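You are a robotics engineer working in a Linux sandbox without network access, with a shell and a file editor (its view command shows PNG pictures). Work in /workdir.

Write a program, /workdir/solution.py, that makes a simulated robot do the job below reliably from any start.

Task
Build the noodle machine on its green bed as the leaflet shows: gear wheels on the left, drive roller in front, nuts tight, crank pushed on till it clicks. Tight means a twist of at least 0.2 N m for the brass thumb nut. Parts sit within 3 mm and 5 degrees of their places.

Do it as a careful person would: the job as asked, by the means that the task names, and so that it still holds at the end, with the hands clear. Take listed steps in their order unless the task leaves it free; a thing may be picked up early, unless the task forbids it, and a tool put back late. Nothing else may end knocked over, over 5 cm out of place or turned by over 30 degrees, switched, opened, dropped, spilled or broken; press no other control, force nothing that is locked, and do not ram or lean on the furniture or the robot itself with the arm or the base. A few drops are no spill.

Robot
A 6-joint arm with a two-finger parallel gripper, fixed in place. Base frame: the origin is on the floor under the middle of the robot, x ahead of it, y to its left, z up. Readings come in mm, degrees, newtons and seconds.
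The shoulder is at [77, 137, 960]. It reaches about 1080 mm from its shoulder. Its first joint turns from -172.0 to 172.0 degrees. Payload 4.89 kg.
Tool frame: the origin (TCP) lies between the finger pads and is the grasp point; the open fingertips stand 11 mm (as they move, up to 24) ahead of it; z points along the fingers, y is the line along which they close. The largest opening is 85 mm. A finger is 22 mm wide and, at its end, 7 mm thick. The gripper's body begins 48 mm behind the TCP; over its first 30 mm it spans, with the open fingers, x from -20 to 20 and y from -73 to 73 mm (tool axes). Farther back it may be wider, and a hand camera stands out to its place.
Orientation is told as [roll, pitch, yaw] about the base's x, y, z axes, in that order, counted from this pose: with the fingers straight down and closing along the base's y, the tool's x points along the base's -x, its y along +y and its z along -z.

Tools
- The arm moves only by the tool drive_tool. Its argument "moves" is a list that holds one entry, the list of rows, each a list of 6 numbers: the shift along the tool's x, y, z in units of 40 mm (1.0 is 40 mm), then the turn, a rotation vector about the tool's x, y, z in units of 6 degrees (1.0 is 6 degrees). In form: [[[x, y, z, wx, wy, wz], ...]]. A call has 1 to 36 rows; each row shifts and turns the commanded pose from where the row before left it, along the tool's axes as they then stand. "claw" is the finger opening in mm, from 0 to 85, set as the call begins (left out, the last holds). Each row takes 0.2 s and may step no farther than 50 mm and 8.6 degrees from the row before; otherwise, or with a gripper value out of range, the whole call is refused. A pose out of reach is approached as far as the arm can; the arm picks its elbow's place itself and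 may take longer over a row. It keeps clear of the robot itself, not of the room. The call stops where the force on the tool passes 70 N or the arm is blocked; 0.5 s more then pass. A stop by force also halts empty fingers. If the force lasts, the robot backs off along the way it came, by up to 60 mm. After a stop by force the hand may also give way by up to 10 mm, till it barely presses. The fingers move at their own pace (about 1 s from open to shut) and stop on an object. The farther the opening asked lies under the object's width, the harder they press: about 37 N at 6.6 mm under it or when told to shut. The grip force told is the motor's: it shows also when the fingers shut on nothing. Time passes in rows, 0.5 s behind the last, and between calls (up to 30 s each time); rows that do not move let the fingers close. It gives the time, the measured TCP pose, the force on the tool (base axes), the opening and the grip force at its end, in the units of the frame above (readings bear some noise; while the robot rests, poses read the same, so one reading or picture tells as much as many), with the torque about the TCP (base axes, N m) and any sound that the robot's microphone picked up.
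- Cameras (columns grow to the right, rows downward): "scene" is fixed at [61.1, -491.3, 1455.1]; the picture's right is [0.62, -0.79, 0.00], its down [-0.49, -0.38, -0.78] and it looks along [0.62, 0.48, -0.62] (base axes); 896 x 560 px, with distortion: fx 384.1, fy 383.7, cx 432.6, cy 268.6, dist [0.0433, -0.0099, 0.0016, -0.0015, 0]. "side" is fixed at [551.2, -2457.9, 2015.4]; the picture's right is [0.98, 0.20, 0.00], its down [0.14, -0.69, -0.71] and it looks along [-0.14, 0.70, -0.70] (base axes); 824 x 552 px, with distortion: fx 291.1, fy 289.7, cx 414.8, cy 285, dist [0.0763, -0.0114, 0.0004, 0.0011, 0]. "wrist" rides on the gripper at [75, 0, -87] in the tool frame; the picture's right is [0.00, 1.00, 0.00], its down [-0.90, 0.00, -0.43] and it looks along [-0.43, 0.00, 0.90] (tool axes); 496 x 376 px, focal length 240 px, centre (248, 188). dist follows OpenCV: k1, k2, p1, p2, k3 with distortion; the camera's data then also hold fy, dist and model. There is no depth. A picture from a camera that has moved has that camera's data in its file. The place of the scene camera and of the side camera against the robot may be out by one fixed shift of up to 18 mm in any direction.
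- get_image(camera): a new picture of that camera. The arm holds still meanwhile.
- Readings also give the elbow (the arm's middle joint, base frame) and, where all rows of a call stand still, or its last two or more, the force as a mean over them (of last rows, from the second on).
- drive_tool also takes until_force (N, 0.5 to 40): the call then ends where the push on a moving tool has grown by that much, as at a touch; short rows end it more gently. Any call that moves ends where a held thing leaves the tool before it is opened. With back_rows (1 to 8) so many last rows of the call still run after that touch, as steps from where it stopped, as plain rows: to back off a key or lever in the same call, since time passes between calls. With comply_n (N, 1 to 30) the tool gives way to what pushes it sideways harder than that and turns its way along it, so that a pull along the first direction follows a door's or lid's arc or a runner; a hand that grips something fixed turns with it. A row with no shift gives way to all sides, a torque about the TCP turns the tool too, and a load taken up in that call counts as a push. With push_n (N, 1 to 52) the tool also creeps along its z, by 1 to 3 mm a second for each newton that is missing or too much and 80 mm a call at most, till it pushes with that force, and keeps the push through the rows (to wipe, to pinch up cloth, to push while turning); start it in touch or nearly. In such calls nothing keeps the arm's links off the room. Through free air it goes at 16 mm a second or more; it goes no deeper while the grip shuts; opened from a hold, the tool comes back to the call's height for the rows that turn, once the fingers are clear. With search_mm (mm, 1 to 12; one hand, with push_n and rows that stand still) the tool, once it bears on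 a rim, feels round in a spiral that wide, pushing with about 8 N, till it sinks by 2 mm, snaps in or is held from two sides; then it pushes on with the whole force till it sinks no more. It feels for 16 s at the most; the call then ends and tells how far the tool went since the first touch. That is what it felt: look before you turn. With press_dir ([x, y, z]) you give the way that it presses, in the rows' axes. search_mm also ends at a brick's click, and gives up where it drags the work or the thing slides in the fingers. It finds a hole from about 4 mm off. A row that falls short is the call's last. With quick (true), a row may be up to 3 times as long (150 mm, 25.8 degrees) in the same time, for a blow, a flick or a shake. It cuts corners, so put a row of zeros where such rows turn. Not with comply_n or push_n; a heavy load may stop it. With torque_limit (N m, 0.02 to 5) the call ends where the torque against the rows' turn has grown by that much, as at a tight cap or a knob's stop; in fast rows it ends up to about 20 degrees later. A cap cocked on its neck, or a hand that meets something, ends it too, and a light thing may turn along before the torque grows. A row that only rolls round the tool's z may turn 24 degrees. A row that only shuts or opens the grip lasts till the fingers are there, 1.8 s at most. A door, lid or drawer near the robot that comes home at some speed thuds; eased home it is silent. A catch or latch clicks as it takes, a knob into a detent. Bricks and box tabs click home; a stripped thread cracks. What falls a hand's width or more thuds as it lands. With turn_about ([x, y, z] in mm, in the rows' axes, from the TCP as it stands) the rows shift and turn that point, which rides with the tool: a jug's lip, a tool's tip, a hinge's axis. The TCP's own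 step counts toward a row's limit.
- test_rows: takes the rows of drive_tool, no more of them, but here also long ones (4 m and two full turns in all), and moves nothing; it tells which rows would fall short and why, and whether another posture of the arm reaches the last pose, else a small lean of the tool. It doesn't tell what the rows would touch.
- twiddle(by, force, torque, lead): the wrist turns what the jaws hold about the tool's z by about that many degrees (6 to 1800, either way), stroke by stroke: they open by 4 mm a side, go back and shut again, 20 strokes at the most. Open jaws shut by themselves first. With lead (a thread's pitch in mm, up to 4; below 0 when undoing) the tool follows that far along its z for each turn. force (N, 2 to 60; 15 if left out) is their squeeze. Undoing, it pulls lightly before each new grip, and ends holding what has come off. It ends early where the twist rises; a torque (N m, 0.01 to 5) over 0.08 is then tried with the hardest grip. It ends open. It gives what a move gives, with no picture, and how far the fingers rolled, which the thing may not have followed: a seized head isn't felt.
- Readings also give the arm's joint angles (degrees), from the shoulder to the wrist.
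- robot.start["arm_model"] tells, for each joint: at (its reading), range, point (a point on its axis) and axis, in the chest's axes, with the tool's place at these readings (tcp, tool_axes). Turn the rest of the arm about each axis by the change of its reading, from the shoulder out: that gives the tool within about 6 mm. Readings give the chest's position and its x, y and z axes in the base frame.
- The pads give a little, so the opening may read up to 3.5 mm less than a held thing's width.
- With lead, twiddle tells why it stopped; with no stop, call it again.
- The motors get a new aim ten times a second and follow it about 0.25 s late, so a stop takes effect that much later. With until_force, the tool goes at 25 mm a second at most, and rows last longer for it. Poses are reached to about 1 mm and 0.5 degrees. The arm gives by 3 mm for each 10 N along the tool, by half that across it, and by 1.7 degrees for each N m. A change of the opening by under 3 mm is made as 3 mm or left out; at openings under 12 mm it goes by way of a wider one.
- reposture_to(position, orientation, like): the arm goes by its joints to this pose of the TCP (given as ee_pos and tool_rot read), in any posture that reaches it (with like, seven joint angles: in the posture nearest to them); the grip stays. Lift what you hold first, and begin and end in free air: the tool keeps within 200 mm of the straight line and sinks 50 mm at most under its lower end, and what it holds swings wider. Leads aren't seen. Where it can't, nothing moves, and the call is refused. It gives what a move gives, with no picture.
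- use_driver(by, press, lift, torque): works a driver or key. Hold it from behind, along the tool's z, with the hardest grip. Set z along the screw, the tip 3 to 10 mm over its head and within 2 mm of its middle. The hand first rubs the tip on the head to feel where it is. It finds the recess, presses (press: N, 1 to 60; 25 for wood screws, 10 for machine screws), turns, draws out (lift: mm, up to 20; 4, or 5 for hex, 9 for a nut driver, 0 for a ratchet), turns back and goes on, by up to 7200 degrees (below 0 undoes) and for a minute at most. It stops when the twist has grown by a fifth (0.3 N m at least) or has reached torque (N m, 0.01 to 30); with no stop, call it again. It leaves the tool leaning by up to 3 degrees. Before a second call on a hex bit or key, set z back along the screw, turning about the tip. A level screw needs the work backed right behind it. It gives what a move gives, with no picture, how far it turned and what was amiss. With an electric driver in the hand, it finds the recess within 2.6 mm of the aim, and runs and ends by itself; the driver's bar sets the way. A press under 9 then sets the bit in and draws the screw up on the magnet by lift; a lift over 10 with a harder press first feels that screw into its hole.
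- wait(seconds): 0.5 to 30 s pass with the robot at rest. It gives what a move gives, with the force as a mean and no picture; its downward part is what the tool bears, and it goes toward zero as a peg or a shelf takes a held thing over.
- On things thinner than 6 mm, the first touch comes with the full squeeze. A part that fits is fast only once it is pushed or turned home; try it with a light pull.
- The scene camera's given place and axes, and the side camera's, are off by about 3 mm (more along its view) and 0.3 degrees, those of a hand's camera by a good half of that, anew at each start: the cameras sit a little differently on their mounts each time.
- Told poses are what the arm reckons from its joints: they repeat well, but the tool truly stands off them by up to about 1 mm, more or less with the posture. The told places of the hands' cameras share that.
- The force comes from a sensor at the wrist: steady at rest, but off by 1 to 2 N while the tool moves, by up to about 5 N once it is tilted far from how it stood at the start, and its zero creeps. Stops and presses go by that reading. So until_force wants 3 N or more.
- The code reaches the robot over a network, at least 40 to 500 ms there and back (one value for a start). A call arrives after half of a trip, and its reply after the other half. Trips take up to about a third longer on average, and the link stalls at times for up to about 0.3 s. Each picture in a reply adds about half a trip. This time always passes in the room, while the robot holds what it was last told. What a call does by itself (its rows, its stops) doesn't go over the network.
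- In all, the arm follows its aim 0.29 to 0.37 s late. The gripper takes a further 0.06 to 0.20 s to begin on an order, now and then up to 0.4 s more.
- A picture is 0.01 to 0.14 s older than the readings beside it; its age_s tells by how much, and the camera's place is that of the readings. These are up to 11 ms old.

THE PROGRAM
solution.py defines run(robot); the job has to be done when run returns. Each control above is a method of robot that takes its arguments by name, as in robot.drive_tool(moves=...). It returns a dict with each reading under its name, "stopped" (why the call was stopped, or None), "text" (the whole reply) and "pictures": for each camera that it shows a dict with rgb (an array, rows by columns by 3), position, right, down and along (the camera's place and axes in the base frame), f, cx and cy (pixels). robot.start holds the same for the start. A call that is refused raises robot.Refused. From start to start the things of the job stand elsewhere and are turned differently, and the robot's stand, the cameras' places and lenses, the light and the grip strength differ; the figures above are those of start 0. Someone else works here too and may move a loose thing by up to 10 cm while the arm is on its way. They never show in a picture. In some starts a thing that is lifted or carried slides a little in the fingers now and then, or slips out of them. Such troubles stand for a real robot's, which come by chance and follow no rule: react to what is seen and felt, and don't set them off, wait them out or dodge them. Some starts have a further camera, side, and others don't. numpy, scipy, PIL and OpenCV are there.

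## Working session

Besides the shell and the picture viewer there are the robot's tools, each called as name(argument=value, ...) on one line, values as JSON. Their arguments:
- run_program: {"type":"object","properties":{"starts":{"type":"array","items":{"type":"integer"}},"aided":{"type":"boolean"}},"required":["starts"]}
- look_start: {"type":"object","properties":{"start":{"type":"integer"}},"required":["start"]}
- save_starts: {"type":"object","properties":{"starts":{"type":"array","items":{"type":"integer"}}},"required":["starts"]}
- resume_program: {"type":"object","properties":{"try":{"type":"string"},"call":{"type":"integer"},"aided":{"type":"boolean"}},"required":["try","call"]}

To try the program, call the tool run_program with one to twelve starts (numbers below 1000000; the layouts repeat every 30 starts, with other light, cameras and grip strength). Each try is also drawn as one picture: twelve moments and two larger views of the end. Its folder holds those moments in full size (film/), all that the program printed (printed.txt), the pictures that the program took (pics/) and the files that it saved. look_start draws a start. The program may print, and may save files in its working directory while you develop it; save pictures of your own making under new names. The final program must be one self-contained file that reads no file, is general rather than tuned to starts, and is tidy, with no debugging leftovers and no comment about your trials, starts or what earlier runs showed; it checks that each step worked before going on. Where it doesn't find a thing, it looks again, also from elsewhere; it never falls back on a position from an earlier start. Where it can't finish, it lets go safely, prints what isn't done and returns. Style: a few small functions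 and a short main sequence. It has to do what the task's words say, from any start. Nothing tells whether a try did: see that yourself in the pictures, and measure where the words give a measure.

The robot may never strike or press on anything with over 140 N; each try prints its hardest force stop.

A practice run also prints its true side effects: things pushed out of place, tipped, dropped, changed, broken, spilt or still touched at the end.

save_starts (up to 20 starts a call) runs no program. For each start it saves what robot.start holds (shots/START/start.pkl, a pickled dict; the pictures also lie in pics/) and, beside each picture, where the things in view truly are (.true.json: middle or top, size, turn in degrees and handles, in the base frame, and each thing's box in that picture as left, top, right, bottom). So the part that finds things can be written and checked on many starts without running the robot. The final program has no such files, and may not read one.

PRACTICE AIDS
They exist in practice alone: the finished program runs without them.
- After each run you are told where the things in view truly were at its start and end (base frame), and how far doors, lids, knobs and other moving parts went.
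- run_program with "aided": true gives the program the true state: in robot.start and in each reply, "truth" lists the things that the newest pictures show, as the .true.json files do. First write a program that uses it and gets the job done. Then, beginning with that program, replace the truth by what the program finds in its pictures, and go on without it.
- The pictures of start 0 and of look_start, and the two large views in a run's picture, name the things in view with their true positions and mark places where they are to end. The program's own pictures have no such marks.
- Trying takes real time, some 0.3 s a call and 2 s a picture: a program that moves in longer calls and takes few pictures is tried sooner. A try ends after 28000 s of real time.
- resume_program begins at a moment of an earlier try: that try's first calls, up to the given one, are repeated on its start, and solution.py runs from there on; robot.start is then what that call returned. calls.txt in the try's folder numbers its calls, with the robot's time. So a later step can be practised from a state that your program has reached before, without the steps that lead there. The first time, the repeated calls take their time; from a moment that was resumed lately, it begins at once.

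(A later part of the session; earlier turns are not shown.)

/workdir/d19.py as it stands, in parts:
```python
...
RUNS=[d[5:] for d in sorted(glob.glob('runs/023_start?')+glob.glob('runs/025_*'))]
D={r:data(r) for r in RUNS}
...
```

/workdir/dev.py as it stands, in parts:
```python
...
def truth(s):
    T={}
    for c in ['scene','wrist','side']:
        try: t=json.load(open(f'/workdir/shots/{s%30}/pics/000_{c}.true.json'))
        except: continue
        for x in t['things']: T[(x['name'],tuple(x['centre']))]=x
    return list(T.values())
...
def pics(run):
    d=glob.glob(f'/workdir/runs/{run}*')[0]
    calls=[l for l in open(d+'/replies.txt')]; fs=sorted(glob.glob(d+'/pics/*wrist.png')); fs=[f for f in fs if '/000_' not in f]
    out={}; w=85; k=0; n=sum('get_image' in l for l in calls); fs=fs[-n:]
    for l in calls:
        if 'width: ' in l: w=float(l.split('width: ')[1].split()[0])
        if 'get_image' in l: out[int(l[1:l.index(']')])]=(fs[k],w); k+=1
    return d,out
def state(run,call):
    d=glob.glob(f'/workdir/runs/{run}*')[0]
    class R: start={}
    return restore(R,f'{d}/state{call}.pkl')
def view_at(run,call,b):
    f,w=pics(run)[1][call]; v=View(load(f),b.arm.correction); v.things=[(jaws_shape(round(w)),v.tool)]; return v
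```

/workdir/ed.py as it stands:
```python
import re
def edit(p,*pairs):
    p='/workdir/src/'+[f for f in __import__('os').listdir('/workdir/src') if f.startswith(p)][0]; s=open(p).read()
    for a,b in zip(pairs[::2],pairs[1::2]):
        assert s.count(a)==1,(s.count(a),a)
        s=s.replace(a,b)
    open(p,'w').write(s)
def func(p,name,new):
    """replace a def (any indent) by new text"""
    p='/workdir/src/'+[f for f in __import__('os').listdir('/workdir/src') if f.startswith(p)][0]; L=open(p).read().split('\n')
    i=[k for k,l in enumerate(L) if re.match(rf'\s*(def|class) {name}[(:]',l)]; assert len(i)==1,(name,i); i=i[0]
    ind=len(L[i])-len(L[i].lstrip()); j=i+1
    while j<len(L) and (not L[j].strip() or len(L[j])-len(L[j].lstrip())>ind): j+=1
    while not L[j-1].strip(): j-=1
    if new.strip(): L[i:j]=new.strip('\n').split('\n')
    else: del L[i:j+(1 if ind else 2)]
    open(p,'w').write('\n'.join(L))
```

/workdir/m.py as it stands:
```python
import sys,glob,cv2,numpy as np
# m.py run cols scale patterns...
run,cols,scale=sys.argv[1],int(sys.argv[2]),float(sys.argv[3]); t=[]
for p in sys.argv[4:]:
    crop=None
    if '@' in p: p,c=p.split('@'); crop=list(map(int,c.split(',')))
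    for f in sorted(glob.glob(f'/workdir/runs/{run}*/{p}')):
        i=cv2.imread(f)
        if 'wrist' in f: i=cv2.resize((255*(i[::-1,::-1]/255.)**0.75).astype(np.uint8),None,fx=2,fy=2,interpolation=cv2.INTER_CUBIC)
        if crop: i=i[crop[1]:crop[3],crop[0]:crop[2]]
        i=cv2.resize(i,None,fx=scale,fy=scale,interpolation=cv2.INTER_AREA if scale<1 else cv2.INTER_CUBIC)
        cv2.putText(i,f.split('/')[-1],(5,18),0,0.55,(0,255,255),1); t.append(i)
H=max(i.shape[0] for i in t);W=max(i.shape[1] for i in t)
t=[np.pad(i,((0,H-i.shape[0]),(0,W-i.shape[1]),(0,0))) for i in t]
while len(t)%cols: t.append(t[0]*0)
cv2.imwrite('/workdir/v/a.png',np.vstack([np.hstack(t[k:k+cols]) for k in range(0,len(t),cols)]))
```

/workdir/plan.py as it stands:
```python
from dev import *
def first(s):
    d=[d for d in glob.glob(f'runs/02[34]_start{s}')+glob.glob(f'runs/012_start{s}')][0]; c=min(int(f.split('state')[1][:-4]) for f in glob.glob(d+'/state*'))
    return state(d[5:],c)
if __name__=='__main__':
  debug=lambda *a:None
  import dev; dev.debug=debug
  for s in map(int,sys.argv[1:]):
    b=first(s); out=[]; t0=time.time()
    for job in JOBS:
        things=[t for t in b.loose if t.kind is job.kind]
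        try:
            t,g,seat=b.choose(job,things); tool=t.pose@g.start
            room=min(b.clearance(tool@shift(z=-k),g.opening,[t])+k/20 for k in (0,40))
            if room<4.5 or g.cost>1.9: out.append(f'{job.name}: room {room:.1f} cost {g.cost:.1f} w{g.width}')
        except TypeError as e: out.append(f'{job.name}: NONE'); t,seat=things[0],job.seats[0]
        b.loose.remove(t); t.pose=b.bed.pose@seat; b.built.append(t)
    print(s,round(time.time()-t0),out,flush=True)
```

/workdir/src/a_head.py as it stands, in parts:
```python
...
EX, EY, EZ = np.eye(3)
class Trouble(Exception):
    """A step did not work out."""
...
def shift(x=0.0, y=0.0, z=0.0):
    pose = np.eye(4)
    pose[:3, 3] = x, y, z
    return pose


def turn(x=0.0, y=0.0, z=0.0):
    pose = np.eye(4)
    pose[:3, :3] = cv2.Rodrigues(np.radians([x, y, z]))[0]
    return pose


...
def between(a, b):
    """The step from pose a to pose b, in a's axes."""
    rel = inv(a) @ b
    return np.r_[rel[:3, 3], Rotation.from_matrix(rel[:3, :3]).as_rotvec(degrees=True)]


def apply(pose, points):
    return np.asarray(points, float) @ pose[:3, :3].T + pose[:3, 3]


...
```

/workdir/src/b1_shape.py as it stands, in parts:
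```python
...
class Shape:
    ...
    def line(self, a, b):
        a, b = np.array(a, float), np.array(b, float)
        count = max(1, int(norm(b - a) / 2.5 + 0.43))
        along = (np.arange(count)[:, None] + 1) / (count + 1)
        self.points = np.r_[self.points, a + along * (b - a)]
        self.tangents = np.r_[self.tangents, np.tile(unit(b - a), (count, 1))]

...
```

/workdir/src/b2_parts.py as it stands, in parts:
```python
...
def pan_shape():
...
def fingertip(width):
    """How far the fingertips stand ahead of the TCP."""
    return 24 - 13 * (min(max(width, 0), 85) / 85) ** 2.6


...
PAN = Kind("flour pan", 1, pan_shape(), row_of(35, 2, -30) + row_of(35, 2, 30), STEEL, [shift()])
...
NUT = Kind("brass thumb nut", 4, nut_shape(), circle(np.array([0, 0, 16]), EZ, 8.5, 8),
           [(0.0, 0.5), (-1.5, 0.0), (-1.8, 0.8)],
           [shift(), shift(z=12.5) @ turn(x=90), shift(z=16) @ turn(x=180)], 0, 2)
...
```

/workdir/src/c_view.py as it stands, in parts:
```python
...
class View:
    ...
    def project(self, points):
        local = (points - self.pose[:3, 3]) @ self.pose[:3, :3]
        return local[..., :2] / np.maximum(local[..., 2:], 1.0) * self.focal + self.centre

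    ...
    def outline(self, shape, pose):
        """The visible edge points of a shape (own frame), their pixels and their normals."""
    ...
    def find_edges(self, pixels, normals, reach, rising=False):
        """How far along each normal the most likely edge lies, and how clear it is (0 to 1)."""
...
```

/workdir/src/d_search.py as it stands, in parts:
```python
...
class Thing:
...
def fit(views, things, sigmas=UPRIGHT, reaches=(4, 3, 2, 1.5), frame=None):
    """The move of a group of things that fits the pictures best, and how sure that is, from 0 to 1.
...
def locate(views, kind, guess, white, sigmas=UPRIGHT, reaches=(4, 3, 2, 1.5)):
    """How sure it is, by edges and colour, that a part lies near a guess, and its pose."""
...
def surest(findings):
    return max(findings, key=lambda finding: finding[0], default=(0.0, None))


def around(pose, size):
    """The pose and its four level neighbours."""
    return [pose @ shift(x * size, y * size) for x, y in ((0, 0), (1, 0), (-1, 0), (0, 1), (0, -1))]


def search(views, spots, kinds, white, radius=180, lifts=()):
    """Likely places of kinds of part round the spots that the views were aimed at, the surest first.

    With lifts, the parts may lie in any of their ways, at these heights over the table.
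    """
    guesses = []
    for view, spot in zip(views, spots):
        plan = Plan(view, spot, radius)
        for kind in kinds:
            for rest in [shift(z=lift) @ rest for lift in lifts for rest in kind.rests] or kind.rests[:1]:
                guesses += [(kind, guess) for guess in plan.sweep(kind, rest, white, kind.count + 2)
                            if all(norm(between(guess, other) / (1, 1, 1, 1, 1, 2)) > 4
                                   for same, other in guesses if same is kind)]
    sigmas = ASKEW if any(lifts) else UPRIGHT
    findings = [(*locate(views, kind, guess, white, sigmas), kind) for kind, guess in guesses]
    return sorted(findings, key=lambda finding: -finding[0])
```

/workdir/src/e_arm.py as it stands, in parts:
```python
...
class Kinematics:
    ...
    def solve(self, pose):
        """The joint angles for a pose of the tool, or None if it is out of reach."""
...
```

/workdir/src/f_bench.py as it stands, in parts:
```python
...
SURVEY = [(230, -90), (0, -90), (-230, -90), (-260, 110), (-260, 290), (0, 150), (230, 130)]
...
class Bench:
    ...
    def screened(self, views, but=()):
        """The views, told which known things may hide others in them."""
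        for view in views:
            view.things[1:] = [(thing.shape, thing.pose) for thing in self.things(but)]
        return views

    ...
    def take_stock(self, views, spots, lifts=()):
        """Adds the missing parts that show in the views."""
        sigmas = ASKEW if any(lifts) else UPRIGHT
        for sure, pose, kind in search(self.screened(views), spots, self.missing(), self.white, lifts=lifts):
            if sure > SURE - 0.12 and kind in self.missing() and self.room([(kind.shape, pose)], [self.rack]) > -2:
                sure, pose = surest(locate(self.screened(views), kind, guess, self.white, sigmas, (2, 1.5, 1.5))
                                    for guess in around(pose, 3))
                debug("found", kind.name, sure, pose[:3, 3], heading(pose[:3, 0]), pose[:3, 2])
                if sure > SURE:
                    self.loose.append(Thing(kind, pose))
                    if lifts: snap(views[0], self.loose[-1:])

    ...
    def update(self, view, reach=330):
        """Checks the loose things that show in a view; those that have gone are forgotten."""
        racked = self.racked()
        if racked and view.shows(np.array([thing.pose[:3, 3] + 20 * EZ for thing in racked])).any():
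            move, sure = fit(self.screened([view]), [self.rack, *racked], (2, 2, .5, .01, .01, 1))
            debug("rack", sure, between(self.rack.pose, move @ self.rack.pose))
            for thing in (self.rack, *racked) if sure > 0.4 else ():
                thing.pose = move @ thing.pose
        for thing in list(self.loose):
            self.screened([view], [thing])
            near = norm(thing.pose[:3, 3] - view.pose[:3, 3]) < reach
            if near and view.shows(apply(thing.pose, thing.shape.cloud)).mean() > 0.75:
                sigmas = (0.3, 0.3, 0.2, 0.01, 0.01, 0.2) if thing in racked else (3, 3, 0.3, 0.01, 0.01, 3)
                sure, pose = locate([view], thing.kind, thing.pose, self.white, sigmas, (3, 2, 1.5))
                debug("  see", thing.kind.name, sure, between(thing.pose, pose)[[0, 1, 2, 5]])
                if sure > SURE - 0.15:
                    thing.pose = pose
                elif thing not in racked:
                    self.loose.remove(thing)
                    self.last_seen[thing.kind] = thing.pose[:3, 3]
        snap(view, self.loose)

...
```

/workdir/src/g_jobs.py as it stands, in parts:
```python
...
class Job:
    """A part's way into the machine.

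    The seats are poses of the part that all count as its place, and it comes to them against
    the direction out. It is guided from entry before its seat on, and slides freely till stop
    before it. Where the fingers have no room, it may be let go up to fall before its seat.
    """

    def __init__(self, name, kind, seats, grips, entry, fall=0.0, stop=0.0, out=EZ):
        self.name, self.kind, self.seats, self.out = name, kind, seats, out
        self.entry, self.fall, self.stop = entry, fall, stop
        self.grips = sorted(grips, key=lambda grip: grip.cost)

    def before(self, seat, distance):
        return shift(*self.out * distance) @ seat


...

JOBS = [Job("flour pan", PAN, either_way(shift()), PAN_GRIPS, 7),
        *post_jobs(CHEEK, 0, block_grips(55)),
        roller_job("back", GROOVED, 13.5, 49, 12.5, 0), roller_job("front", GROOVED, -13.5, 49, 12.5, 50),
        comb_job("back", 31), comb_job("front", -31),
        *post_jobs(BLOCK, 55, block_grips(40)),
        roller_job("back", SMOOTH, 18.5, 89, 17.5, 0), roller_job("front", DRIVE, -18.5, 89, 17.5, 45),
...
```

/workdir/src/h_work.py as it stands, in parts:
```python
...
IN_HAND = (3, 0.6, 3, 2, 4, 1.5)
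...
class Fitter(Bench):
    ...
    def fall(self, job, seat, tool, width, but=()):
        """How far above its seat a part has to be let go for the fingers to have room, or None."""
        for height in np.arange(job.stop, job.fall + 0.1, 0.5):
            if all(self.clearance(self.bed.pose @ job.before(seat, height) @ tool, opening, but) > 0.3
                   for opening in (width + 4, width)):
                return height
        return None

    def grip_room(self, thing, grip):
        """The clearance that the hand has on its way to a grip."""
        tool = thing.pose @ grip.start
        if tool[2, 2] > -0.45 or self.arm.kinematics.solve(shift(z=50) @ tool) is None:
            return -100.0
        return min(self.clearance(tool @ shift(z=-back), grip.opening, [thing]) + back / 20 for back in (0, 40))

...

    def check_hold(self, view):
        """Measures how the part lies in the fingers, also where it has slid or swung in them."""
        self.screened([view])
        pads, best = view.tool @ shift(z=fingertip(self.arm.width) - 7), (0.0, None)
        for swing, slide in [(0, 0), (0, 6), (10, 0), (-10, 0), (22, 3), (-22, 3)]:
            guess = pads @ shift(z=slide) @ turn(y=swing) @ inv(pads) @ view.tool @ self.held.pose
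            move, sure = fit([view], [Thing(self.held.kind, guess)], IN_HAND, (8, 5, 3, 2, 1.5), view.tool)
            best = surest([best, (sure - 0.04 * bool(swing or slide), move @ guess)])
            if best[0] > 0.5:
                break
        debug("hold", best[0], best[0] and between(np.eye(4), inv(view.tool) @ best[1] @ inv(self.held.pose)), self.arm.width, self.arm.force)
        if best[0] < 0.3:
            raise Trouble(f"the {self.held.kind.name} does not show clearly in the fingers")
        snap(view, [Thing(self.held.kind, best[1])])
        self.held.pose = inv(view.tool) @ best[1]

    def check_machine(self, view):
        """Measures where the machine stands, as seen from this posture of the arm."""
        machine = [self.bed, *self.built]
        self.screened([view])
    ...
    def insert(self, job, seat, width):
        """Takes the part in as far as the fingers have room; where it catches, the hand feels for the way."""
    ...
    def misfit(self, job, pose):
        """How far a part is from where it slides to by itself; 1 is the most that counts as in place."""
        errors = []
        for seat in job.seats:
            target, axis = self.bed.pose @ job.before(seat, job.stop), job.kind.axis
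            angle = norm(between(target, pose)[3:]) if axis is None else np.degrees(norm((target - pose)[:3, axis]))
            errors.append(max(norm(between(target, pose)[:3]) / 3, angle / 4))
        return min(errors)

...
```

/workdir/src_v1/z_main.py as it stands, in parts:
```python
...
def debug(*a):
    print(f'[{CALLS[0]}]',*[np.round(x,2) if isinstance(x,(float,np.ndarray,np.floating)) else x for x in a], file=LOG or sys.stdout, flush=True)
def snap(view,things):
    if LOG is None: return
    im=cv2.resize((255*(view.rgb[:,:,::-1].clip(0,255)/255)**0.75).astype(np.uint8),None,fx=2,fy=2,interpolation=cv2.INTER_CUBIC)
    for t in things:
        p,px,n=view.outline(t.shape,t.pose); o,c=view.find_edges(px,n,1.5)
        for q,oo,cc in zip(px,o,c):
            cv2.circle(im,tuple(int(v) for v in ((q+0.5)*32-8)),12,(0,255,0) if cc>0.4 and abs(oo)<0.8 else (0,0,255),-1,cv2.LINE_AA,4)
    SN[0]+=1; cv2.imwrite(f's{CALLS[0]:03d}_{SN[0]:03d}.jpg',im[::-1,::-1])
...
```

View /workdir/v/a.png

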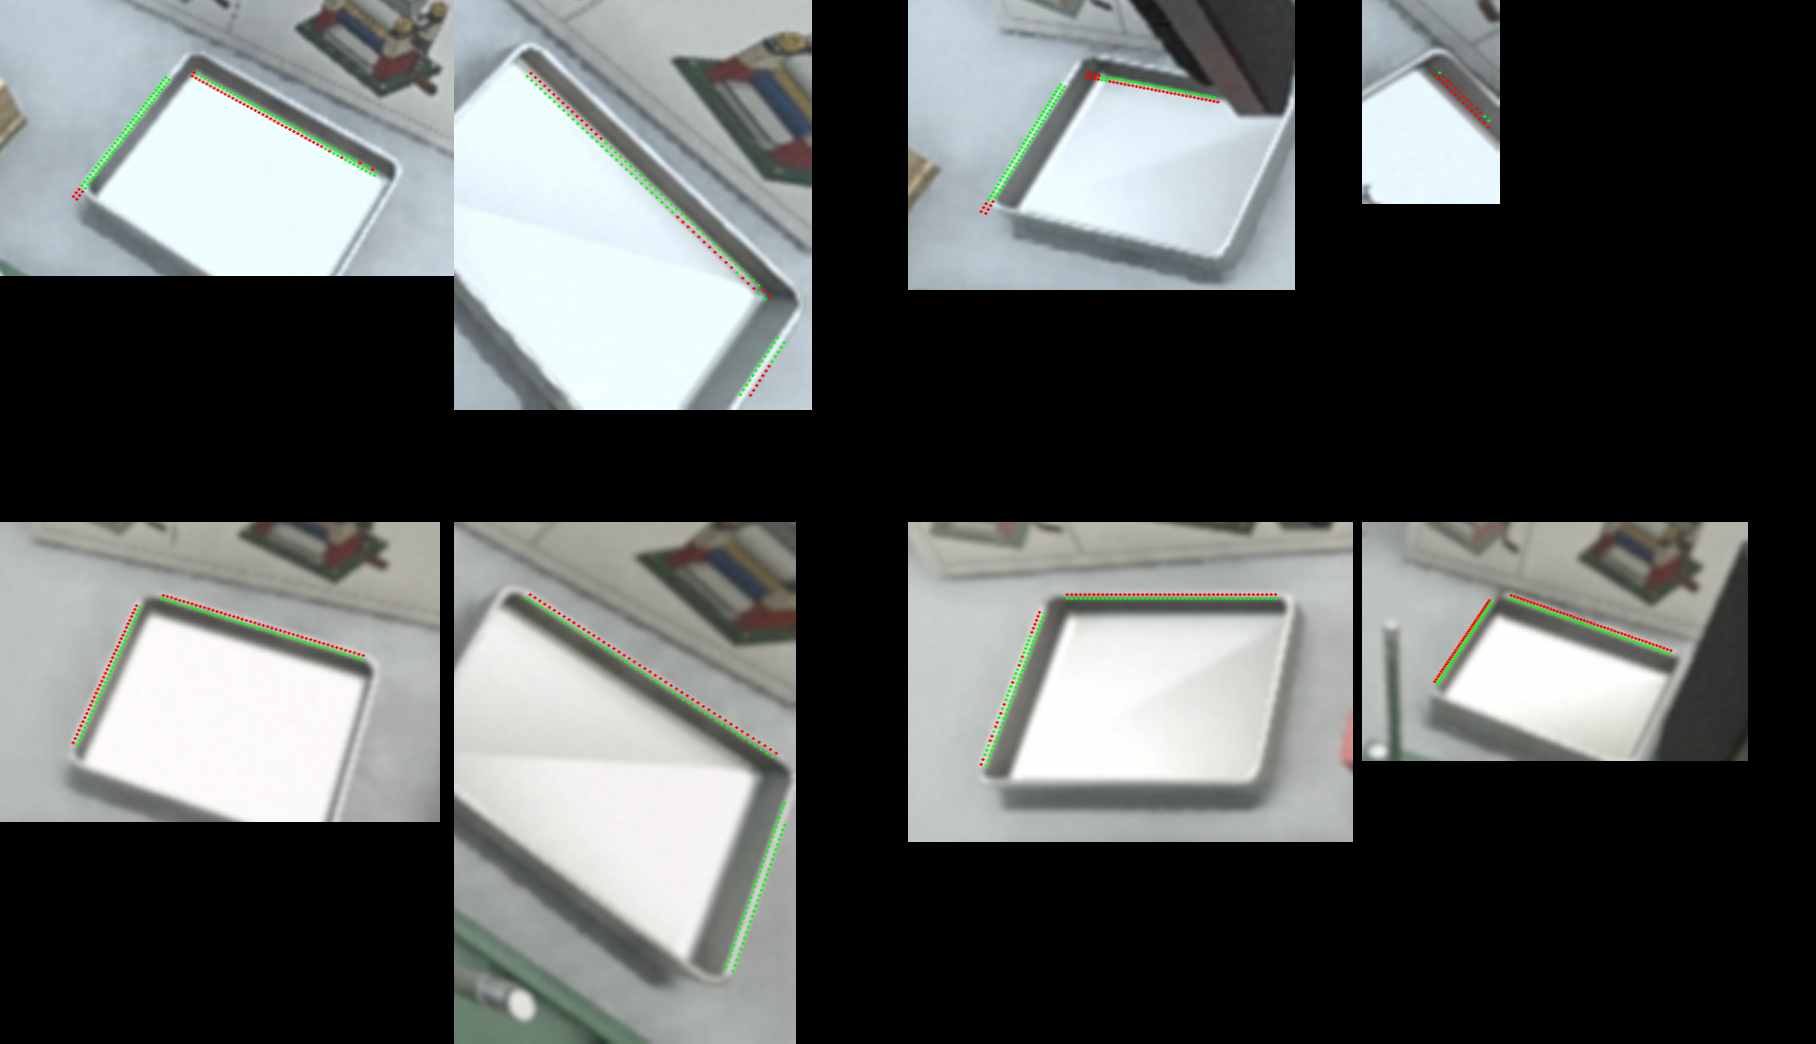

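```bash
cd /workdir && cat > d24.py <<'EOF'
from d19 import *
def pan(fx=51.6,fy=67.1,fz=2.0,rev=False):
    s=pan_shape()
    for side in (-1,1):
        for a,b in (((side*fx,-side*60,fz),(side*fx,side*60,fz)),((side*45,side*fy,fz),(-side*45,side*fy,fz))):
            s.line(*((b,a) if rev else (a,b)))
    return s
def residuals(shape):
    R={}
    for r,(b,vs,vh,vi) in D.items():
        p0=[t for t in b.loose if t.kind is PAN][0]; b.screened([vs],[p0]); b.screened(vi,[p0])
        for nm,views,G in (('s',[vs],around(p0.pose,2)+around(p0.pose,15)),('i',vi,around(b.bed.pose,3))):
            s,p=surest([locate(views,PAN,g,b.white,(3,3,.3,.01,.01,3),(3,2,1.5)) for g in G])
            if s<0.8: continue
            for v in views:
                pts,px,n=v.outline(shape,p); o,c=v.find_edges(px,n,3,True); fl=pts[:,2]<5
                eye=apply(inv(p),v.pose[:3,3])
                for ax in (0,1):
                    for sd in (-1,1):
                        m=fl&(pts[:,ax]*sd>(50,65)[ax])
                        if m.sum()>10:
                            q=pts[m].mean(0); d=np.zeros(3); d[ax]=-sd
                            k=((v.project(apply(p,pts[m]+d))-px[m])*n[m]).sum(1).mean()
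                            R.setdefault(ax,[]).append((np.degrees(np.arctan2((eye-q)@d,eye[2])),np.median(o[m])/k,c[m].mean(),k))
    for ax in R:
        a=np.array(sorted(R[ax])); print(ax,len(a)); print(a[::max(1,len(a)//22)].T)
if __name__=='__main__':
    residuals(pan()); residuals(pan(rev=True))
EOF
python3 d24.py
```

```text
0 51
[[ 6.02  6.33  6.67  6.93  7.58  7.82 18.9  18.99 19.49 19.59 19.77 28.25 28.52 28.68 28.77 28.89 29.01 29.16 29.3  29.47 29.7  29.88 29.97 30.23 30.35 31.32]
 [-2.25 -2.33 -2.39 -2.59 -2.73 -0.   -2.32 -1.76 -2.05 -2.21 -1.96 -0.   -0.   -0.   -3.43 -3.66 -3.33 -0.   -0.   -0.   -3.   -2.95 -0.   -2.61 -0.   -0.  ]
 [ 0.98  0.97  0.97  0.89  0.69  0.36  0.46  0.59  0.48  0.53  0.54  0.01  0.11  0.2   0.21  0.2   0.25  0.    0.14  0.03  0.2   0.27  0.02  0.27  0.06  0.38]
 [-1.12 -1.11 -1.12 -1.11 -1.13 -1.12 -0.98 -0.97 -0.98 -0.97 -0.97 -0.82 -0.83 -0.81 -0.8  -0.81 -0.81 -0.8  -0.84 -0.85 -0.82 -0.83 -0.83 -0.82 -0.83 -0.76]]
1 80
[[-1.12 -0.69 -0.52 -0.36 -0.3  -0.14  0.06  0.11  0.32 16.65 16.74 16.78 16.86 17.   17.17 17.27 17.33 17.43 17.82 30.12 30.21 30.31 30.5  31.38 31.77 31.95
  32.12]
 [ 0.34  1.07  0.23 -0.04  1.08 -0.18 -0.05  0.66  0.86 -1.82 -2.09 -1.27 -1.39 -1.82 -2.38 -1.86 -0.73 -2.28 -1.89 -0.   -0.   -0.   -0.    2.66  2.88  2.88
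   2.85]
 [ 0.99  1.    0.99  0.99  0.99  0.99  0.99  0.99  0.99  0.65  0.63  0.39  0.21  0.72  0.49  0.63  0.42  0.44  0.49  0.    0.04  0.    0.    0.99  0.99  0.99
   0.99]
 [-1.28 -1.   -1.3  -1.3  -1.   -1.29 -1.35 -1.01 -0.97 -1.04 -1.03 -1.03 -1.05 -1.04 -1.05 -1.08 -1.04 -1.05 -1.05 -0.99 -0.98 -0.97 -0.98 -0.81 -0.8  -0.81
  -0.81]]
0 51
[[ 6.02  6.33  6.67  6.93  7.58  7.82 18.9  18.99 19.49 19.59 19.77 28.25 28.52 28.68 28.77 28.89 29.01 29.16 29.3  29.47 29.7  29.88 29.97 30.23 30.35 31.32]
 [ 1.68  1.5   1.4   1.42  1.39  1.39  1.5   1.95  1.92  1.82  1.93  3.3   0.11 -0.27  3.71  1.16  0.   -0.56  1.11  0.86  1.34  1.53  1.25  1.62  1.28 -0.89]
 [ 0.97  0.98  0.96  0.98  0.95  0.97  0.98  0.98  0.97  0.99  0.98  0.93  0.74  0.98  0.99  1.    0.98  0.98  0.99  0.98  0.99  0.99  0.98  0.99  0.98  0.99]
 [ 1.12  1.11  1.12  1.11  1.13  1.12  0.98  0.97  0.98  0.97  0.97  0.82  0.83  0.81  0.8   0.81  0.81  0.8   0.84  0.85  0.82  0.83  0.83  0.82  0.83  0.76]]
1 80
[[-1.12 -0.69 -0.52 -0.36 -0.3  -0.14  0.06  0.11  0.32 16.65 16.74 16.78 16.86 17.   17.17 17.27 17.33 17.43 17.82 30.12 30.21 30.31 30.5  31.38 31.77 31.95
  32.12]
 [-1.37 -1.16 -1.85 -2.05 -1.2  -2.02 -2.17 -1.87 -1.34  1.28  0.98  0.    1.07  1.09  1.03  1.31  1.2   1.08  1.35  0.92  1.94  1.58  0.68 -0.84 -0.48 -0.83
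  -0.53]
 [ 1.    0.99  1.    1.    1.    1.    1.    0.99  0.99  0.99  0.99  0.38  0.62  0.99  0.99  0.99  0.7   0.99  0.99  0.99  0.99  0.99  0.99  1.    0.99  0.99
   0.99]
 [ 1.28  1.    1.3   1.3   1.    1.29  1.35  1.01  0.97  1.04  1.03  1.03  1.05  1.04  1.05  1.08  1.04  1.05  1.05  0.99  0.98  0.97  0.98  0.81  0.8   0.81
   0.81]]
```

```bash
cd /workdir && cat > /tmp/e2.py <<'EOF'
import sys; sys.path.insert(0,'/workdir')
from ed import *
edit('d_','''def search(views''','''def rivals(kind, pose):
    """Further poses to start a fit from, where the foot of a wall may have been taken for a gleaming rim."""
    ticks = range(-20, 21, 5) if kind.shape.gleaming else ()
    return [pose @ shift(x, y) for x in ticks for y in ticks]


def search(views''')
edit('f_','for guess in around(pose, 3))','for guess in around(pose, 3) + rivals(kind, pose))',
'''                sure, pose = locate([view], thing.kind, thing.pose, self.white, sigmas, (3, 2, 1.5))
''','''                sure, pose = surest(locate([view], thing.kind, guess, self.white, sigmas, (3, 2, 1.5))
                                    for guess in [thing.pose, *rivals(thing.kind, thing.pose)])
''')
EOF
python3 /tmp/e2.py && cat > d22.py <<'EOF'
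from d19 import *
import dev
dev.debug=lambda *a:None
for r in RUNS:
    b=state(r,24); d,P=pics(r); calls=sorted(k for k in P if k<=24)[-7:]
    views=[view_at(r,k,b) for k in calls]; pan=[t for t in b.loose if t.kind is PAN][0]
    b.loose.remove(pan)
    spots=[apply(b.bed.pose,(x,y,0)) for x,y in SURVEY]; t0=time.time()
    b.take_stock(views,spots); new=[t for t in b.loose if t.kind is PAN][0]; p1=new.pose.copy(); s1=locate(b.screened(views),PAN,p1,b.white)[0]
    vs=D[r][1]; b.update(vs); s2=locate(b.screened([vs]),PAN,new.pose,b.white,reaches=(1.5,))[0]
    tr=[x for x in truth(int(r.split('start')[1])) if 'pan' in x['name']]
    print(r,round(time.time()-t0,1),round(s1,2),round(s2,2),between(pan.pose,p1)[[0,1,5]],between(p1,new.pose)[[0,1,5]],tr and (new.pose[:2,3]-tr[0]['centre'][:2]))
EOF
python3 d22.py
```

```text
023_start1 7.1 0.0 0.0 [ 0.29  0.54 -0.16] [ 0.5  -0.1   0.07] [0.86 0.15]
023_start2 7.1 0.0 0.0 [0.25 0.27 0.06] [-0.15 -0.53  0.32] [0.77 0.19]
023_start3 6.6 0.0 0.0 [-0.12 -0.19  0.04] [ 0.43  0.56 -0.  ] [ 0.18 -0.02]
023_start4 6.8 0.0 0.0 [-0.61  0.13  0.11] [ 0.29 -0.03 -0.34] [-1.31  0.46]
023_start5 6.6 0.0 0.0 [1.88 1.22 0.03] [ 0.18 -0.08  0.06] [ 0.7  -0.79]
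023_start6 6.4 0.0 0.0 [-0.49  0.42 -0.19] [ 0.29 -0.06  0.21] [-1.41 -0.93]
025_start19 6.4 0.0 0.0 [-2.57  0.02  0.14] [ 0.62 -0.23 -0.08] [-0.07  1.12]
025_start20 7.2 0.0 0.0 [-2.47  0.28 -0.04] [ 0.84 -0.58  0.09] [-1.2  -0.66]
025_start21 8.8 0.0 0.0 [0.76 0.41 0.22] [-0.96 -0.72  0.01] [-0.8   0.54]
025_start22 6.6 0.0 0.0 [-13.85  -0.64   0.03] [ 0.41  0.03 -0.07] [0.97 0.3 ]
025_start23 6.9 0.0 0.0 [ 0.17 -0.1  -0.08] [ 0.05 -0.16 -0.02] [-1.2  -0.88]
025_start24 7.5 0.0 0.0 [-0.02 -0.28 -0.05] [0.6  0.09 0.12] [ 0.39 -0.92]
025_start25 7.0 0.0 0.0 [ 0.37 -0.41  0.08] [ 0.08 -0.52 -0.46] [-1.22  1.7 ]
025_start31 6.8 0.0 0.0 [ 0.21  0.51 -0.11] [-0.19 -0.58 -0.23] [0.74 0.96]
025_start33 6.7 0.0 0.0 [-0.15 -0.36  0.07] [ 0.03  0.16 -0.24] [-0.67  0.19]
025_start34 8.0 0.0 0.0 [-0.3  -0.13  0.04] [-0.24 -0.21 -0.23] [-0.01 -0.32]
```

```bash
cd /workdir && cat > /tmp/e3.py <<'EOF'
import sys; sys.path.insert(0,'/workdir')
from ed import *
func('h_','check_hold','''
    def check_hold(self, view):
        """Measures how the part lies in the fingers, also where it has slid or swung in them."""
        if self.held.shape.gleaming:
            return
        self.screened([view])
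        pads, best = view.tool @ shift(z=fingertip(self.arm.width) - 7), (0.0, None)
        for swing, slide in [(0, 0), (0, 6), (10, 0), (-10, 0), (22, 3), (-22, 3)]:
            guess = pads @ shift(z=slide) @ turn(y=swing) @ inv(pads) @ view.tool @ self.held.pose
            move, sure = fit([view], [Thing(self.held.kind, guess)], IN_HAND, (8, 5, 3, 2, 1.5), view.tool)
            best = surest([best, (sure - 0.08 * bool(swing or slide), move @ guess)])
            if best[0] > 0.48:
                break
        debug("hold", best[0], best[0] and between(np.eye(4), inv(view.tool) @ best[1] @ inv(self.held.pose)), self.arm.width, self.arm.force)
        if best[0] < 0.3:
            raise Trouble(f"the {self.held.kind.name} does not show clearly in the fingers")
        snap(view, [Thing(self.held.kind, best[1])])
        self.held.pose = inv(view.tool) @ best[1]
''')
edit('g_','''before it. Where the fingers have no room, it may be let go up to fall before its seat.
''','''before it. Where the fingers have no room, it may be let go up to fall before its seat.
    It counts as in place within play of where it slides to.
''','stop=0.0, out=EZ):','stop=0.0, out=EZ, play=3.0):','self.entry, self.fall, self.stop = entry, fall, stop','self.entry, self.fall, self.stop, self.play = entry, fall, stop, play',
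'PAN_GRIPS, 7),','PAN_GRIPS, 7, play=2.0),')
edit('h_','pose)[:3]) / 3, angle / 4))','pose)[:3]) / job.play, angle / 4))')
EOF
python3 /tmp/e3.py; grep -ah ' hold ' runs/025_*/log.txt | awk '{print $3}' | sort -n | head -40 | tr '\n' ' '; echo; for s in 19 23; do grep -a -A12 '===== front left' runs/025_start$s/log.txt | cut -c1-170; done;  for s in 20 24; do grep -a '=====' runs/025_start$s/log.txt | tr '\n' ' '; echo; done
```

```text
0.38 0.4 0.42 0.44 0.44 0.44 0.46 0.47 0.47 0.48 0.48 0.48 0.49 0.5 0.5 0.51 0.51 0.52 0.52 0.53 0.54 0.54 0.54 0.54 0.54 0.54 0.54 0.55 0.55 0.55 0.56 0.56 0.56 0.56 0.56 0.56 0.56 0.56 0.57 0.57 
[325] ===== front left thumb nut
[327]   see brass thumb nut 0.87 [ 0.12 -1.01 -0.01 -0.  ]
[330] gripped 25.6 [0.23 1.78 0.54] [ 0.31 -0.17 -0.14  0.15  0.    0.09]
[332] hold 0.82 [ 0.55  0.09 -0.16 -0.1  -0.21 -0.1 ] 25.6 [ 0.45  1.59 -0.43]
[334] hold 0.82 [ 0.    0.02 -0.02  0.01  0.03 -0.03] 25.6 [ 1.08  1.23 -0.71]
[337] put down [412.2  -64.65 740.  ] [0. 0. 1.] [ 0.18  0.33  0.24 -0.09 -0.07  0.22]
[343]   see crank 0.89 [-0.04  0.19  0.02  0.33]
[343] found brass thumb nut 0.93 [412.4  -63.45 739.95] -0.0 [-0. -0.  1.]
[343] choose 0.0 0.0 25 [-0.    0.   25.96] [ 0.  0. -1.]
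[345]   see brass thumb nut 0.87 [-0.2  -0.06  0.01 -0.  ]
[345] choose 0.0 0.0 25 [-0.    0.   25.96] [ 0.  0. -1.]
[348] gripped 25.6 [-0.1  -0.09 -0.06] [ 0.86 -0.85 -0.32  0.1   0.2  -0.2 ]
[350] hold 0.93 [ 0.75  0.05 -0.26  0.1  -0.32 -0.  ] 25.6 [ 0.08  0.08 -1.36]
[329] ===== front left thumb nut
[331]   see brass thumb nut 0.9 [ 0.57  0.63 -0.01  0.  ]
[334] gripped 26.0 [-1.11 -0.41  1.37] [-0.23  0.91 -0.86 -0.1   0.2   0.17]
[336] hold 0.75 [-0.03  0.03  0.49 -0.02  0.43  0.04] 26.0 [-0.82 -0.27  0.12]
[338] hold 0.7 [-0.46 -0.05  0.57  0.34  0.21  0.04] 26.0 [-0.17 -0.38  0.63]
[340] put down [357.6  -63.74 740.  ] [0. 0. 1.] [-0.98  0.29  0.64 -0.28  0.14  0.07]
[346] found brass thumb nut 0.9 [357.41 -63.07 739.7 ] -0.0 [-0. -0.  1.]
[346] choose 0.0 0.0 25 [-0.    0.   25.96] [ 0.  0. -1.]
[348]   see brass thumb nut 0.86 [-0.37 -0.28  0.01 -0.  ]
[348] choose 0.0 0.0 25 [-0.    0.   25.96] [ 0.  0. -1.]
[351] gripped 26.0 [ 0.02 -0.32  0.28] [-0.22 -0.09 -0.62  0.2   0.3   0.3 ]
[353] hold 0.94 [ 0.28 -0.18 -0.08  0.25 -0.07 -0.  ] 26.0 [-1.13  1.05 -0.6 ]
[355] hold 0.86 [ 0.24 -0.04 -0.49 -0.19  0.43 -0.  ] 26.0 [-0.07  1.11  0.16]
[24] ===== flour pan [42] ===== left side cheek [57] ===== right side cheek [74] ===== back grooved roller [94] ===== front grooved roller [109] ===== back noodle comb [125] ===== front noodle comb [142] ===== left bearing block [173] ===== right bearing block [188] ===== back short smooth roller [203] ===== front long drive roller [224] ===== left top bar [241] ===== right top bar [257] ===== back left thumb nut [301] ===== front right thumb nut [340] ===== back right thumb nut [375] ===== front left thumb nut [406] ===== dough hopper [424] ===== crank 
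[24] ===== flour pan [70] ===== left side cheek [86] ===== right side cheek [101] ===== back grooved roller [118] ===== front grooved roller [134] ===== back noodle comb [151] ===== front noodle comb [166] ===== left bearing block [183] ===== right bearing block [200] ===== back short smooth roller [215] ===== front long drive roller [231] ===== left top bar [246] ===== right top bar [262] ===== back left thumb nut [304] ===== front right thumb nut [343] ===== back right thumb nut [379] ===== front left thumb nut [414] ===== dough hopper [431] ===== crank 
```

```bash
cd /workdir && sed -n '/===== flour pan/,/===== left side/p' runs/025_start24/log.txt | grep -av ' see \|machine' | cut -c1-150; sed -n '/===== left bearing/,/===== right bearing/p' runs/025_start20/log.txt | grep -av ' see \|machine'| cut -c1-150;  sed -n '/===== crank/,$p' runs/025_start20/log.txt | grep -av ' see \|machine'| cut -c1-150; cat > d25.py <<'EOF'
from dev import *
for r,c in (('025_start19',325),('025_start23',329)):
    b=state(r,c); job=JOBS[-3]; t=[t for t in b.loose if t.kind is NUT][0]
    print(t.pose[:3,3],[round(b.grip_room(t,g),1) for g in job.grips])
    for g in job.grips[:12]:
        print([ (b.fall(job,s,g.tool,g.width,[t]), b.arm.kinematics.solve(b.bed.pose @ shift(z=130 - s[2, 3] / 2) @ s @ g.tool) is not None) for s in job.seats])
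EOF
python3 d25.py
```

```text
[24] ===== flour pan
[24] choose 0.0 0.0 3 [  0.  -68.   34.5] [-0.  0. -1.]
[26] rack 0.71 [-0.58 -0.49 -0.16 -0.    0.   -0.09]
[26] choose 0.0 0.0 3 [  0.  -68.   34.5] [-0.  0. -1.]
[29] gripped 2.7 [-0.39 -0.27  0.6 ] [ 0.15 -0.18 -0.74 -0.1  -0.1   0.1 ]
[31] hold 0.58 [-0.81  0.59 -0.33 -0.25 -0.83  0.23] 2.7 [-0.61 -0.35 -1.19]
[33] hold 0.72 [ 1.2  -0.02  1.45  0.38  0.3  -0.55] 2.7 [-0.06 -0.57 -1.11]
[35] fall 0.0 [-0.27 -0.54  0.06 -0.28  0.17  0.09]
[36] lowered 2.14 [-1.89 -0.74  4.89] True
[40] inspect flour pan 0.86 1.26 [ 0.87  3.54  0.95 -0.09 -0.72 -0.4 ]
[42] inspect flour pan 0.75 1.29 [ 0.56  3.75  0.72  0.24 -0.18 -0.41]
[47] rack 0.72 [ 0.37  0.52  0.06 -0.    0.    0.07]
[47] rack 0.66 [-0.32  0.01  0.07  0.    0.   -0.14]
[47] found brass thumb nut 0.44 [ 414.04 -312.31  781.83] -156.02 [-0.08 -0.04 -1.  ]
[47] found brass thumb nut 0.41 [ 412.58 -314.08  763.18] 0.0 [ 0.   -0.03  1.  ]
[47] found brass thumb nut 0.52 [ 425.15 -184.08  829.28] 66.07 [ 0.89 -0.39 -0.22]
[47] choose 2.55 0.0 3 [ 0.  68.  34.5] [-0.  0. -1.]
[49] rack 0.74 [ 0.29 -0.5  -0.31 -0.    0.    0.2 ]
[49] choose 2.52 0.0 3 [ 0.  68.  34.5] [-0.  0. -1.]
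[52] gripped 2.7 [-3.46  3.63  1.37] [-0.86  1.99 -0.5  -0.25  0.13 -0.32]
[54] hold 0.68 [-0.37  0.59  1.04 -0.24 -0.7  -0.16] 2.7 [-0.71 -0.48 -1.61]
[56] hold 0.71 [-0.06  0.05  0.2   0.04  0.26 -0.01] 2.7 [-0.28 -0.68 -1.12]
[58] fall 0.0 [-0.3   0.01 -0.57 -0.11  0.07  0.04]
[59] lowered 1.07 [-0.34 -0.54  0.8 ] False
[63] inspect flour pan 0.83 1.21 [ 0.18  3.44  1.1   0.53 -0.32 -0.16]
[65] inspect flour pan 0.74 1.24 [-0.03  3.66  0.69  0.23 -0.13 -0.07]
[70] rack 0.71 [-0.22  0.57  0.41  0.    0.   -0.07]
[70] rack 0.64 [-0.09 -0.31  0.04  0.    0.   -0.1 ]
[70] SAVED
[70] ===== left side cheek
[142] ===== left bearing block
[142] choose 0.0 0.0 20 [-0.   0.  41.7] [ 0.  0. -1.]
[144] choose 0.0 0.0 20 [-0.   0.  41.7] [ 0.  0. -1.]
[147] gripped 20.0 [0.   0.52 0.63] [ 0.06 -0.21 -0.74  0.2   0.1   0.04]
[149] hold 0.89 [-0.12 -0.2   0.71 -0.16  0.09 -0.02] 20.0 [ 0.01  0.26 -2.7 ]
[151] hold 0.85 [ 0.01  0.02 -0.35  0.01  0.36 -0.12] 20.0 [ 0.03 -0.05 -2.41]
[153] fall 0.0 [ 0.1  -0.19 -0.19 -0.06  0.16  0.02]
[154] touched 6 72.69 56.29 [ 0.5  0.3 -2.2]
[155] touched 9 56.29 52.39 [ 0.2  0.1 -2.4]
[156] touched 12 52.39 52.09 [ 0.7  0.1 -2.5]
[157] searched 8.39 [ 0.32  1.22 -8.4   1.64 -0.74 -0.06] stopped in row 6: it sank and bears again, or is held from two sides; the commanded pose is 
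[158] touched 6 8.39 8.39 [ 0.1  0.3 -2.3]
[159] touched 9 8.39 8.29 [ 0.1  0.1 -2.2]
[160] touched 12 8.29 8.19 [ 0.1  0.2 -2.1]
[163] hold 0.84 [-1.09  0.02 -0.42  0.03  2.92 -0.03] 20.0 [ 0.25  0.24 -2.39]
[165] fall 0.0 [ 0.44 -0.36  0.72 -0.23 -0.23  0.06]
[166] touched 6 71.76 56.26 [ 0.4  0.  -2.2]
[167] touched 9 56.26 8.36 [ 0.1  0.2 -1.8]
[168] touched 12 8.36 8.16 [ 0.4  0.5 -1.6]
[169] searched 1.96 [ 0.28  0.78 -1.98 -0.03 -0.83  0.06] stopped in row 6: it sank and bears again, or is held from two sides; the commanded pose is 
[173] inspect left bearing block 0.87 0.27 [ 0.06  0.19  0.57 -0.96  0.44 -0.14]
[173] SAVED
[173] ===== right bearing block
[424] ===== crank
[424] choose 1.0 1.0 8 [22.   36.2  19.16] [-0.   -0.26 -0.97]
[427] choose 1.0 1.0 8 [22.   36.2  19.16] [-0.   -0.26 -0.97]
[430] gripped 8.0 [-0.9   0.45  0.11] [-0.26  0.05 -0.38  0.19  0.    0.05]
[432] hold 0.38 [  5.22  -0.22   2.04   1.32 -22.62  -0.45] 8.0 [-0.92  0.3  -1.56]
[434] hold 0.52 [  1.59  -0.19   0.37  -0.31 -10.92   0.38] 8.0 [-0.35 -0.11 -0.61]
[435] fall 0.0 [-0.01  0.21  0.19  0.05 -0.04  0.14]
[436] lowered 0.69 [-0.79 -0.39 -1.01] False
[442] inspect crank 0.33 0.57 [ -1.68   0.2    0.19 -47.79  -0.28  -0.2 ]
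[444] inspect crank 0.26 0.77 [ -2.23   0.53   0.35 -47.66  -0.67  -0.75]
[446] inspect crank 0.35 0.84 [ -2.52   0.22   0.14 -42.11  -0.56  -1.4 ]
[448] inspect crank 0.28 0.59 [ -1.73  -0.01   0.32 -41.53  -0.7   -0.86]
[452] found crank 0.62 [381.61 -86.19 750.93] -79.2 [ 0. -0.  1.]
[452] choose 1.47 0.0 8 [22.   30.   19.97] [ 0.  0. -1.]
[454] choose 1.47 0.0 8 [22.   30.   19.97] [ 0.  0. -1.]
[457] gripped 8.0 [-0.98  0.17  0.93] [-0.11 -0.11 -0.46 -0.1  -0.1   0.  ]
[459] hold 0.67 [-0.47  0.11  0.88  0.78  0.25 -0.22] 8.0 [-0.91  0.05 -1.12]
[461] hold 0.82 [-0.15  0.27 -0.06  0.32 -0.03 -0.44] 8.0 [-0.69 -0.44  0.39]
[462] fall 0.0 [-0.17 -0.04 -0.44 -0.13  0.22 -0.18]
[463] touched 6 20.55 16.95 [-2.1 -1.3  0.1]
[464] touched 9 16.95 17.09 [-1.8 -1.4  0.2]
[465] touched 12 17.09 16.73 [-2.8 -1.3  0.8]
[466] searched 1.38 [-0.07 -1.35 -1.92  1.37 -0.39  0.16] stopped in row 6: it sank and bears again, or is held from two sides; the commanded pose is 
[470] inspect crank 0.7 0.49 [ 1.28  0.37 -0.62  5.14  0.38 -0.22]
[470] SAVED
[470] ALL DONE
[301.02  -4.37 739.94] [-100.0, -100.0, -100.0, -100.0, -100.0, -100.0, -100.0, -100.0, -100.0, -100.0, -100.0, -100.0]
[(np.float64(8.0), True), (np.float64(8.0), True), (np.float64(8.0), True), (np.float64(8.0), True)]
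[(np.float64(8.0), True), (np.float64(8.0), True), (np.float64(8.0), True), (None, False)]
[(np.float64(8.0), True), (np.float64(8.0), True), (np.float64(8.0), True), (np.float64(8.0), True)]
[(np.float64(8.0), True), (np.float64(8.0), True), (np.float64(8.0), True), (np.float64(8.0), True)]
[(np.float64(8.0), True), (np.float64(8.0), True), (None, False), (np.float64(8.0), True)]
[(np.float64(8.0), True), (np.float64(8.0), True), (np.float64(8.0), True), (np.float64(8.0), True)]
[(np.float64(8.0), True), (np.float64(8.0), True), (np.float64(8.0), True), (np.float64(8.0), True)]
[(np.float64(8.0), True), (None, False), (np.float64(8.0), True), (np.float64(8.0), True)]
[(np.float64(8.0), True), (np.float64(8.0), True), (np.float64(8.0), True), (np.float64(8.0), True)]
[(np.float64(8.0), True), (np.float64(8.0), True), (np.float64(8.0), True), (np.float64(8.0), True)]
[(None, False), (np.float64(8.0), True), (np.float64(8.0), True), (np.float64(8.0), True)]
[(np.float64(8.0), True), (np.float64(8.0), True), (np.float64(8.0), True), (np.float64(8.0), True)]
[320.93   5.66 739.96] [-100.0, -100.0, -100.0, -100.0, -100.0, -100.0, -100.0, -100.0, -100.0, -100.0, -100.0, -100.0]
[(np.float64(8.0), True), (np.float64(8.0), True), (np.float64(8.0), True), (np.float64(8.0), True)]
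[(np.float64(8.0), True), (np.float64(8.0), True), (np.float64(8.0), True), (None, False)]
[(np.float64(8.0), True), (np.float64(8.0), True), (np.float64(8.0), True), (np.float64(8.0), True)]
[(np.float64(8.0), True), (np.float64(8.0), True), (np.float64(8.0), True), (np.float64(8.0), True)]
[(np.float64(8.0), True), (np.float64(8.0), True), (None, False), (np.float64(8.0), True)]
[(np.float64(8.0), True), (np.float64(8.0), True), (np.float64(8.0), True), (np.float64(8.0), True)]
[(np.float64(8.0), True), (np.float64(8.0), True), (np.float64(8.0), True), (np.float64(8.0), True)]
[(np.float64(8.0), True), (None, False), (np.float64(8.0), True), (np.float64(8.0), True)]
[(np.float64(8.0), True), (np.float64(8.0), True), (np.float64(8.0), True), (np.float64(8.0), True)]
[(np.float64(8.0), True), (np.float64(8.0), True), (np.float64(8.0), True), (np.float64(8.0), True)]
[(None, False), (np.float64(8.0), True), (np.float64(8.0), True), (np.float64(8.0), True)]
[(np.float64(8.0), True), (np.float64(8.0), True), (np.float64(8.0), True), (np.float64(8.0), True)]
```

```bash
cd /workdir && ls runs/025_start20/s43* runs/025_start20/s45*; grep -a '^\[43[0-8]\]' runs/025_start20/replies.txt | cut -c1-330; python3 m.py 025_start20 2 0.8 's432_*' 's434_*' 's459_*'
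```

```text
runs/025_start20/s432_137.jpg
runs/025_start20/s434_138.jpg
runs/025_start20/s434_139.jpg
runs/025_start20/s452_148.jpg
runs/025_start20/s452_149.jpg
runs/025_start20/s452_150.jpg
runs/025_start20/s454_151.jpg
runs/025_start20/s459_152.jpg
[430] drive_tool {'claw': 0} 1 t: 1684.1 | ee_pos: [523.8, -453.6, 770.8] | tool_rot: [-0.2, 15.0, -42.8] | wrist_force: [-0.7, 0.2, 0.0] | mean force: [-0.9, 0.45, 0.11] | torque: [-0.02, -0.11, 0.03] | width: 8.0 | gripper_force: 33.9 | joint angles: [-55.0, 43.3, 0.0, 84.3, 113.0, 93.3, -11.8] | elbow: [232.9, -235.0, 1269.1]
[431] drive_tool {} 5 t: 1686.0 | ee_pos: [524.0, -453.3, 785.1] | tool_rot: [-0.2, 15.0, -42.8] | wrist_force: [-1.1, 0.4, -1.6] | mean force: [-0.92, 0.3, -1.56] | torque: [-0.02, -0.14, 0.0] | width: 8.0 | gripper_force: 33.7 | joint angles: [-55.0, 42.1, 0.0, 83.9, 111.4, 93.3, -11.8] | elbow: [229.1, -230.0, 1275.1] | joint
[432] get_image {'camera': 'wrist'} 0 taken
[433] drive_tool {} 19 t: 1691.7 | ee_pos: [496.4, -158.4, 883.3] | tool_rot: [1.5, -7.4, -44.9] | wrist_force: [-0.6, -0.1, -0.5] | mean force: [-0.35, -0.11, -0.61] | torque: [0.04, -0.06, 0.0] | width: 8.0 | gripper_force: 33.6 | joint angles: [-37.0, 4.4, 0.0, 129.9, 141.8, 89.5, 7.9] | elbow: [90.0, -14.0, 1384.0] | joints 
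[434] get_image {'camera': 'wrist'} 0 taken
[435] drive_tool {} 4 t: 1694.3 | ee_pos: [504.7, -152.3, 883.7] | tool_rot: [1.0, 3.5, -44.4] | wrist_force: [-1.3, 0.1, -1.1] | mean force: [-1.24, 0.26, -1.22] | torque: [0.0, -0.18, 0.0] | width: 8.0 | gripper_force: 33.8 | joint angles: [-36.3, 8.1, 0.0, 121.4, 126.3, 88.5, 8.0] | elbow: [113.1, -29.9, 1381.0] | joints allo
[436] drive_tool {'until_force': 6} 15 t: 1698.3 | ee_pos: [518.3, -138.2, 883.3] | tool_rot: [1.0, 3.4, -44.4] | wrist_force: [-0.7, -0.3, -1.1] | mean force: [-0.79, -0.39, -1.01] | torque: [0.06, -0.1, 0.0] | width: 8.0 | gripper_force: 33.6 | joint angles: [-33.9, 9.2, 0.0, 120.2, 126.2, 88.4, 10.5] | elbow: [121.2, -32.2, 1
[437] drive_tool {'push_n': 20, 'press_dir': [-0.007471429045771708, 0.9998080966902951, 0.018109321923915053]} 6 t: 1700.5 | ee_pos: [520.6, -136.0, 884.7] | tool_rot: [-0.1, 3.6, -44.0] | wrist_force: [-17.1, -13.1, 0.5] | mean force: [-12.95, -9.68, 0.27] | torque: [-0.31, 0.23, 0.32] | width: 8.0 | gripper_force: 33.7 | join
[438] drive_tool {'until_force': 30} 4 t: 1702.4 | ee_pos: [520.4, -136.0, 884.6] | tool_rot: [0.2, 3.4, -44.3] | wrist_force: [-9.7, -9.1, -0.9] | mean force: [-9.73, -9.27, -0.92] | torque: [-0.23, 0.11, 0.16] | width: 8.0 | gripper_force: 34.2 | joint angles: [-33.1, 9.5, 0.0, 119.6, 125.8, 89.2, 11.2] | elbow: [122.9, -32.2,
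```

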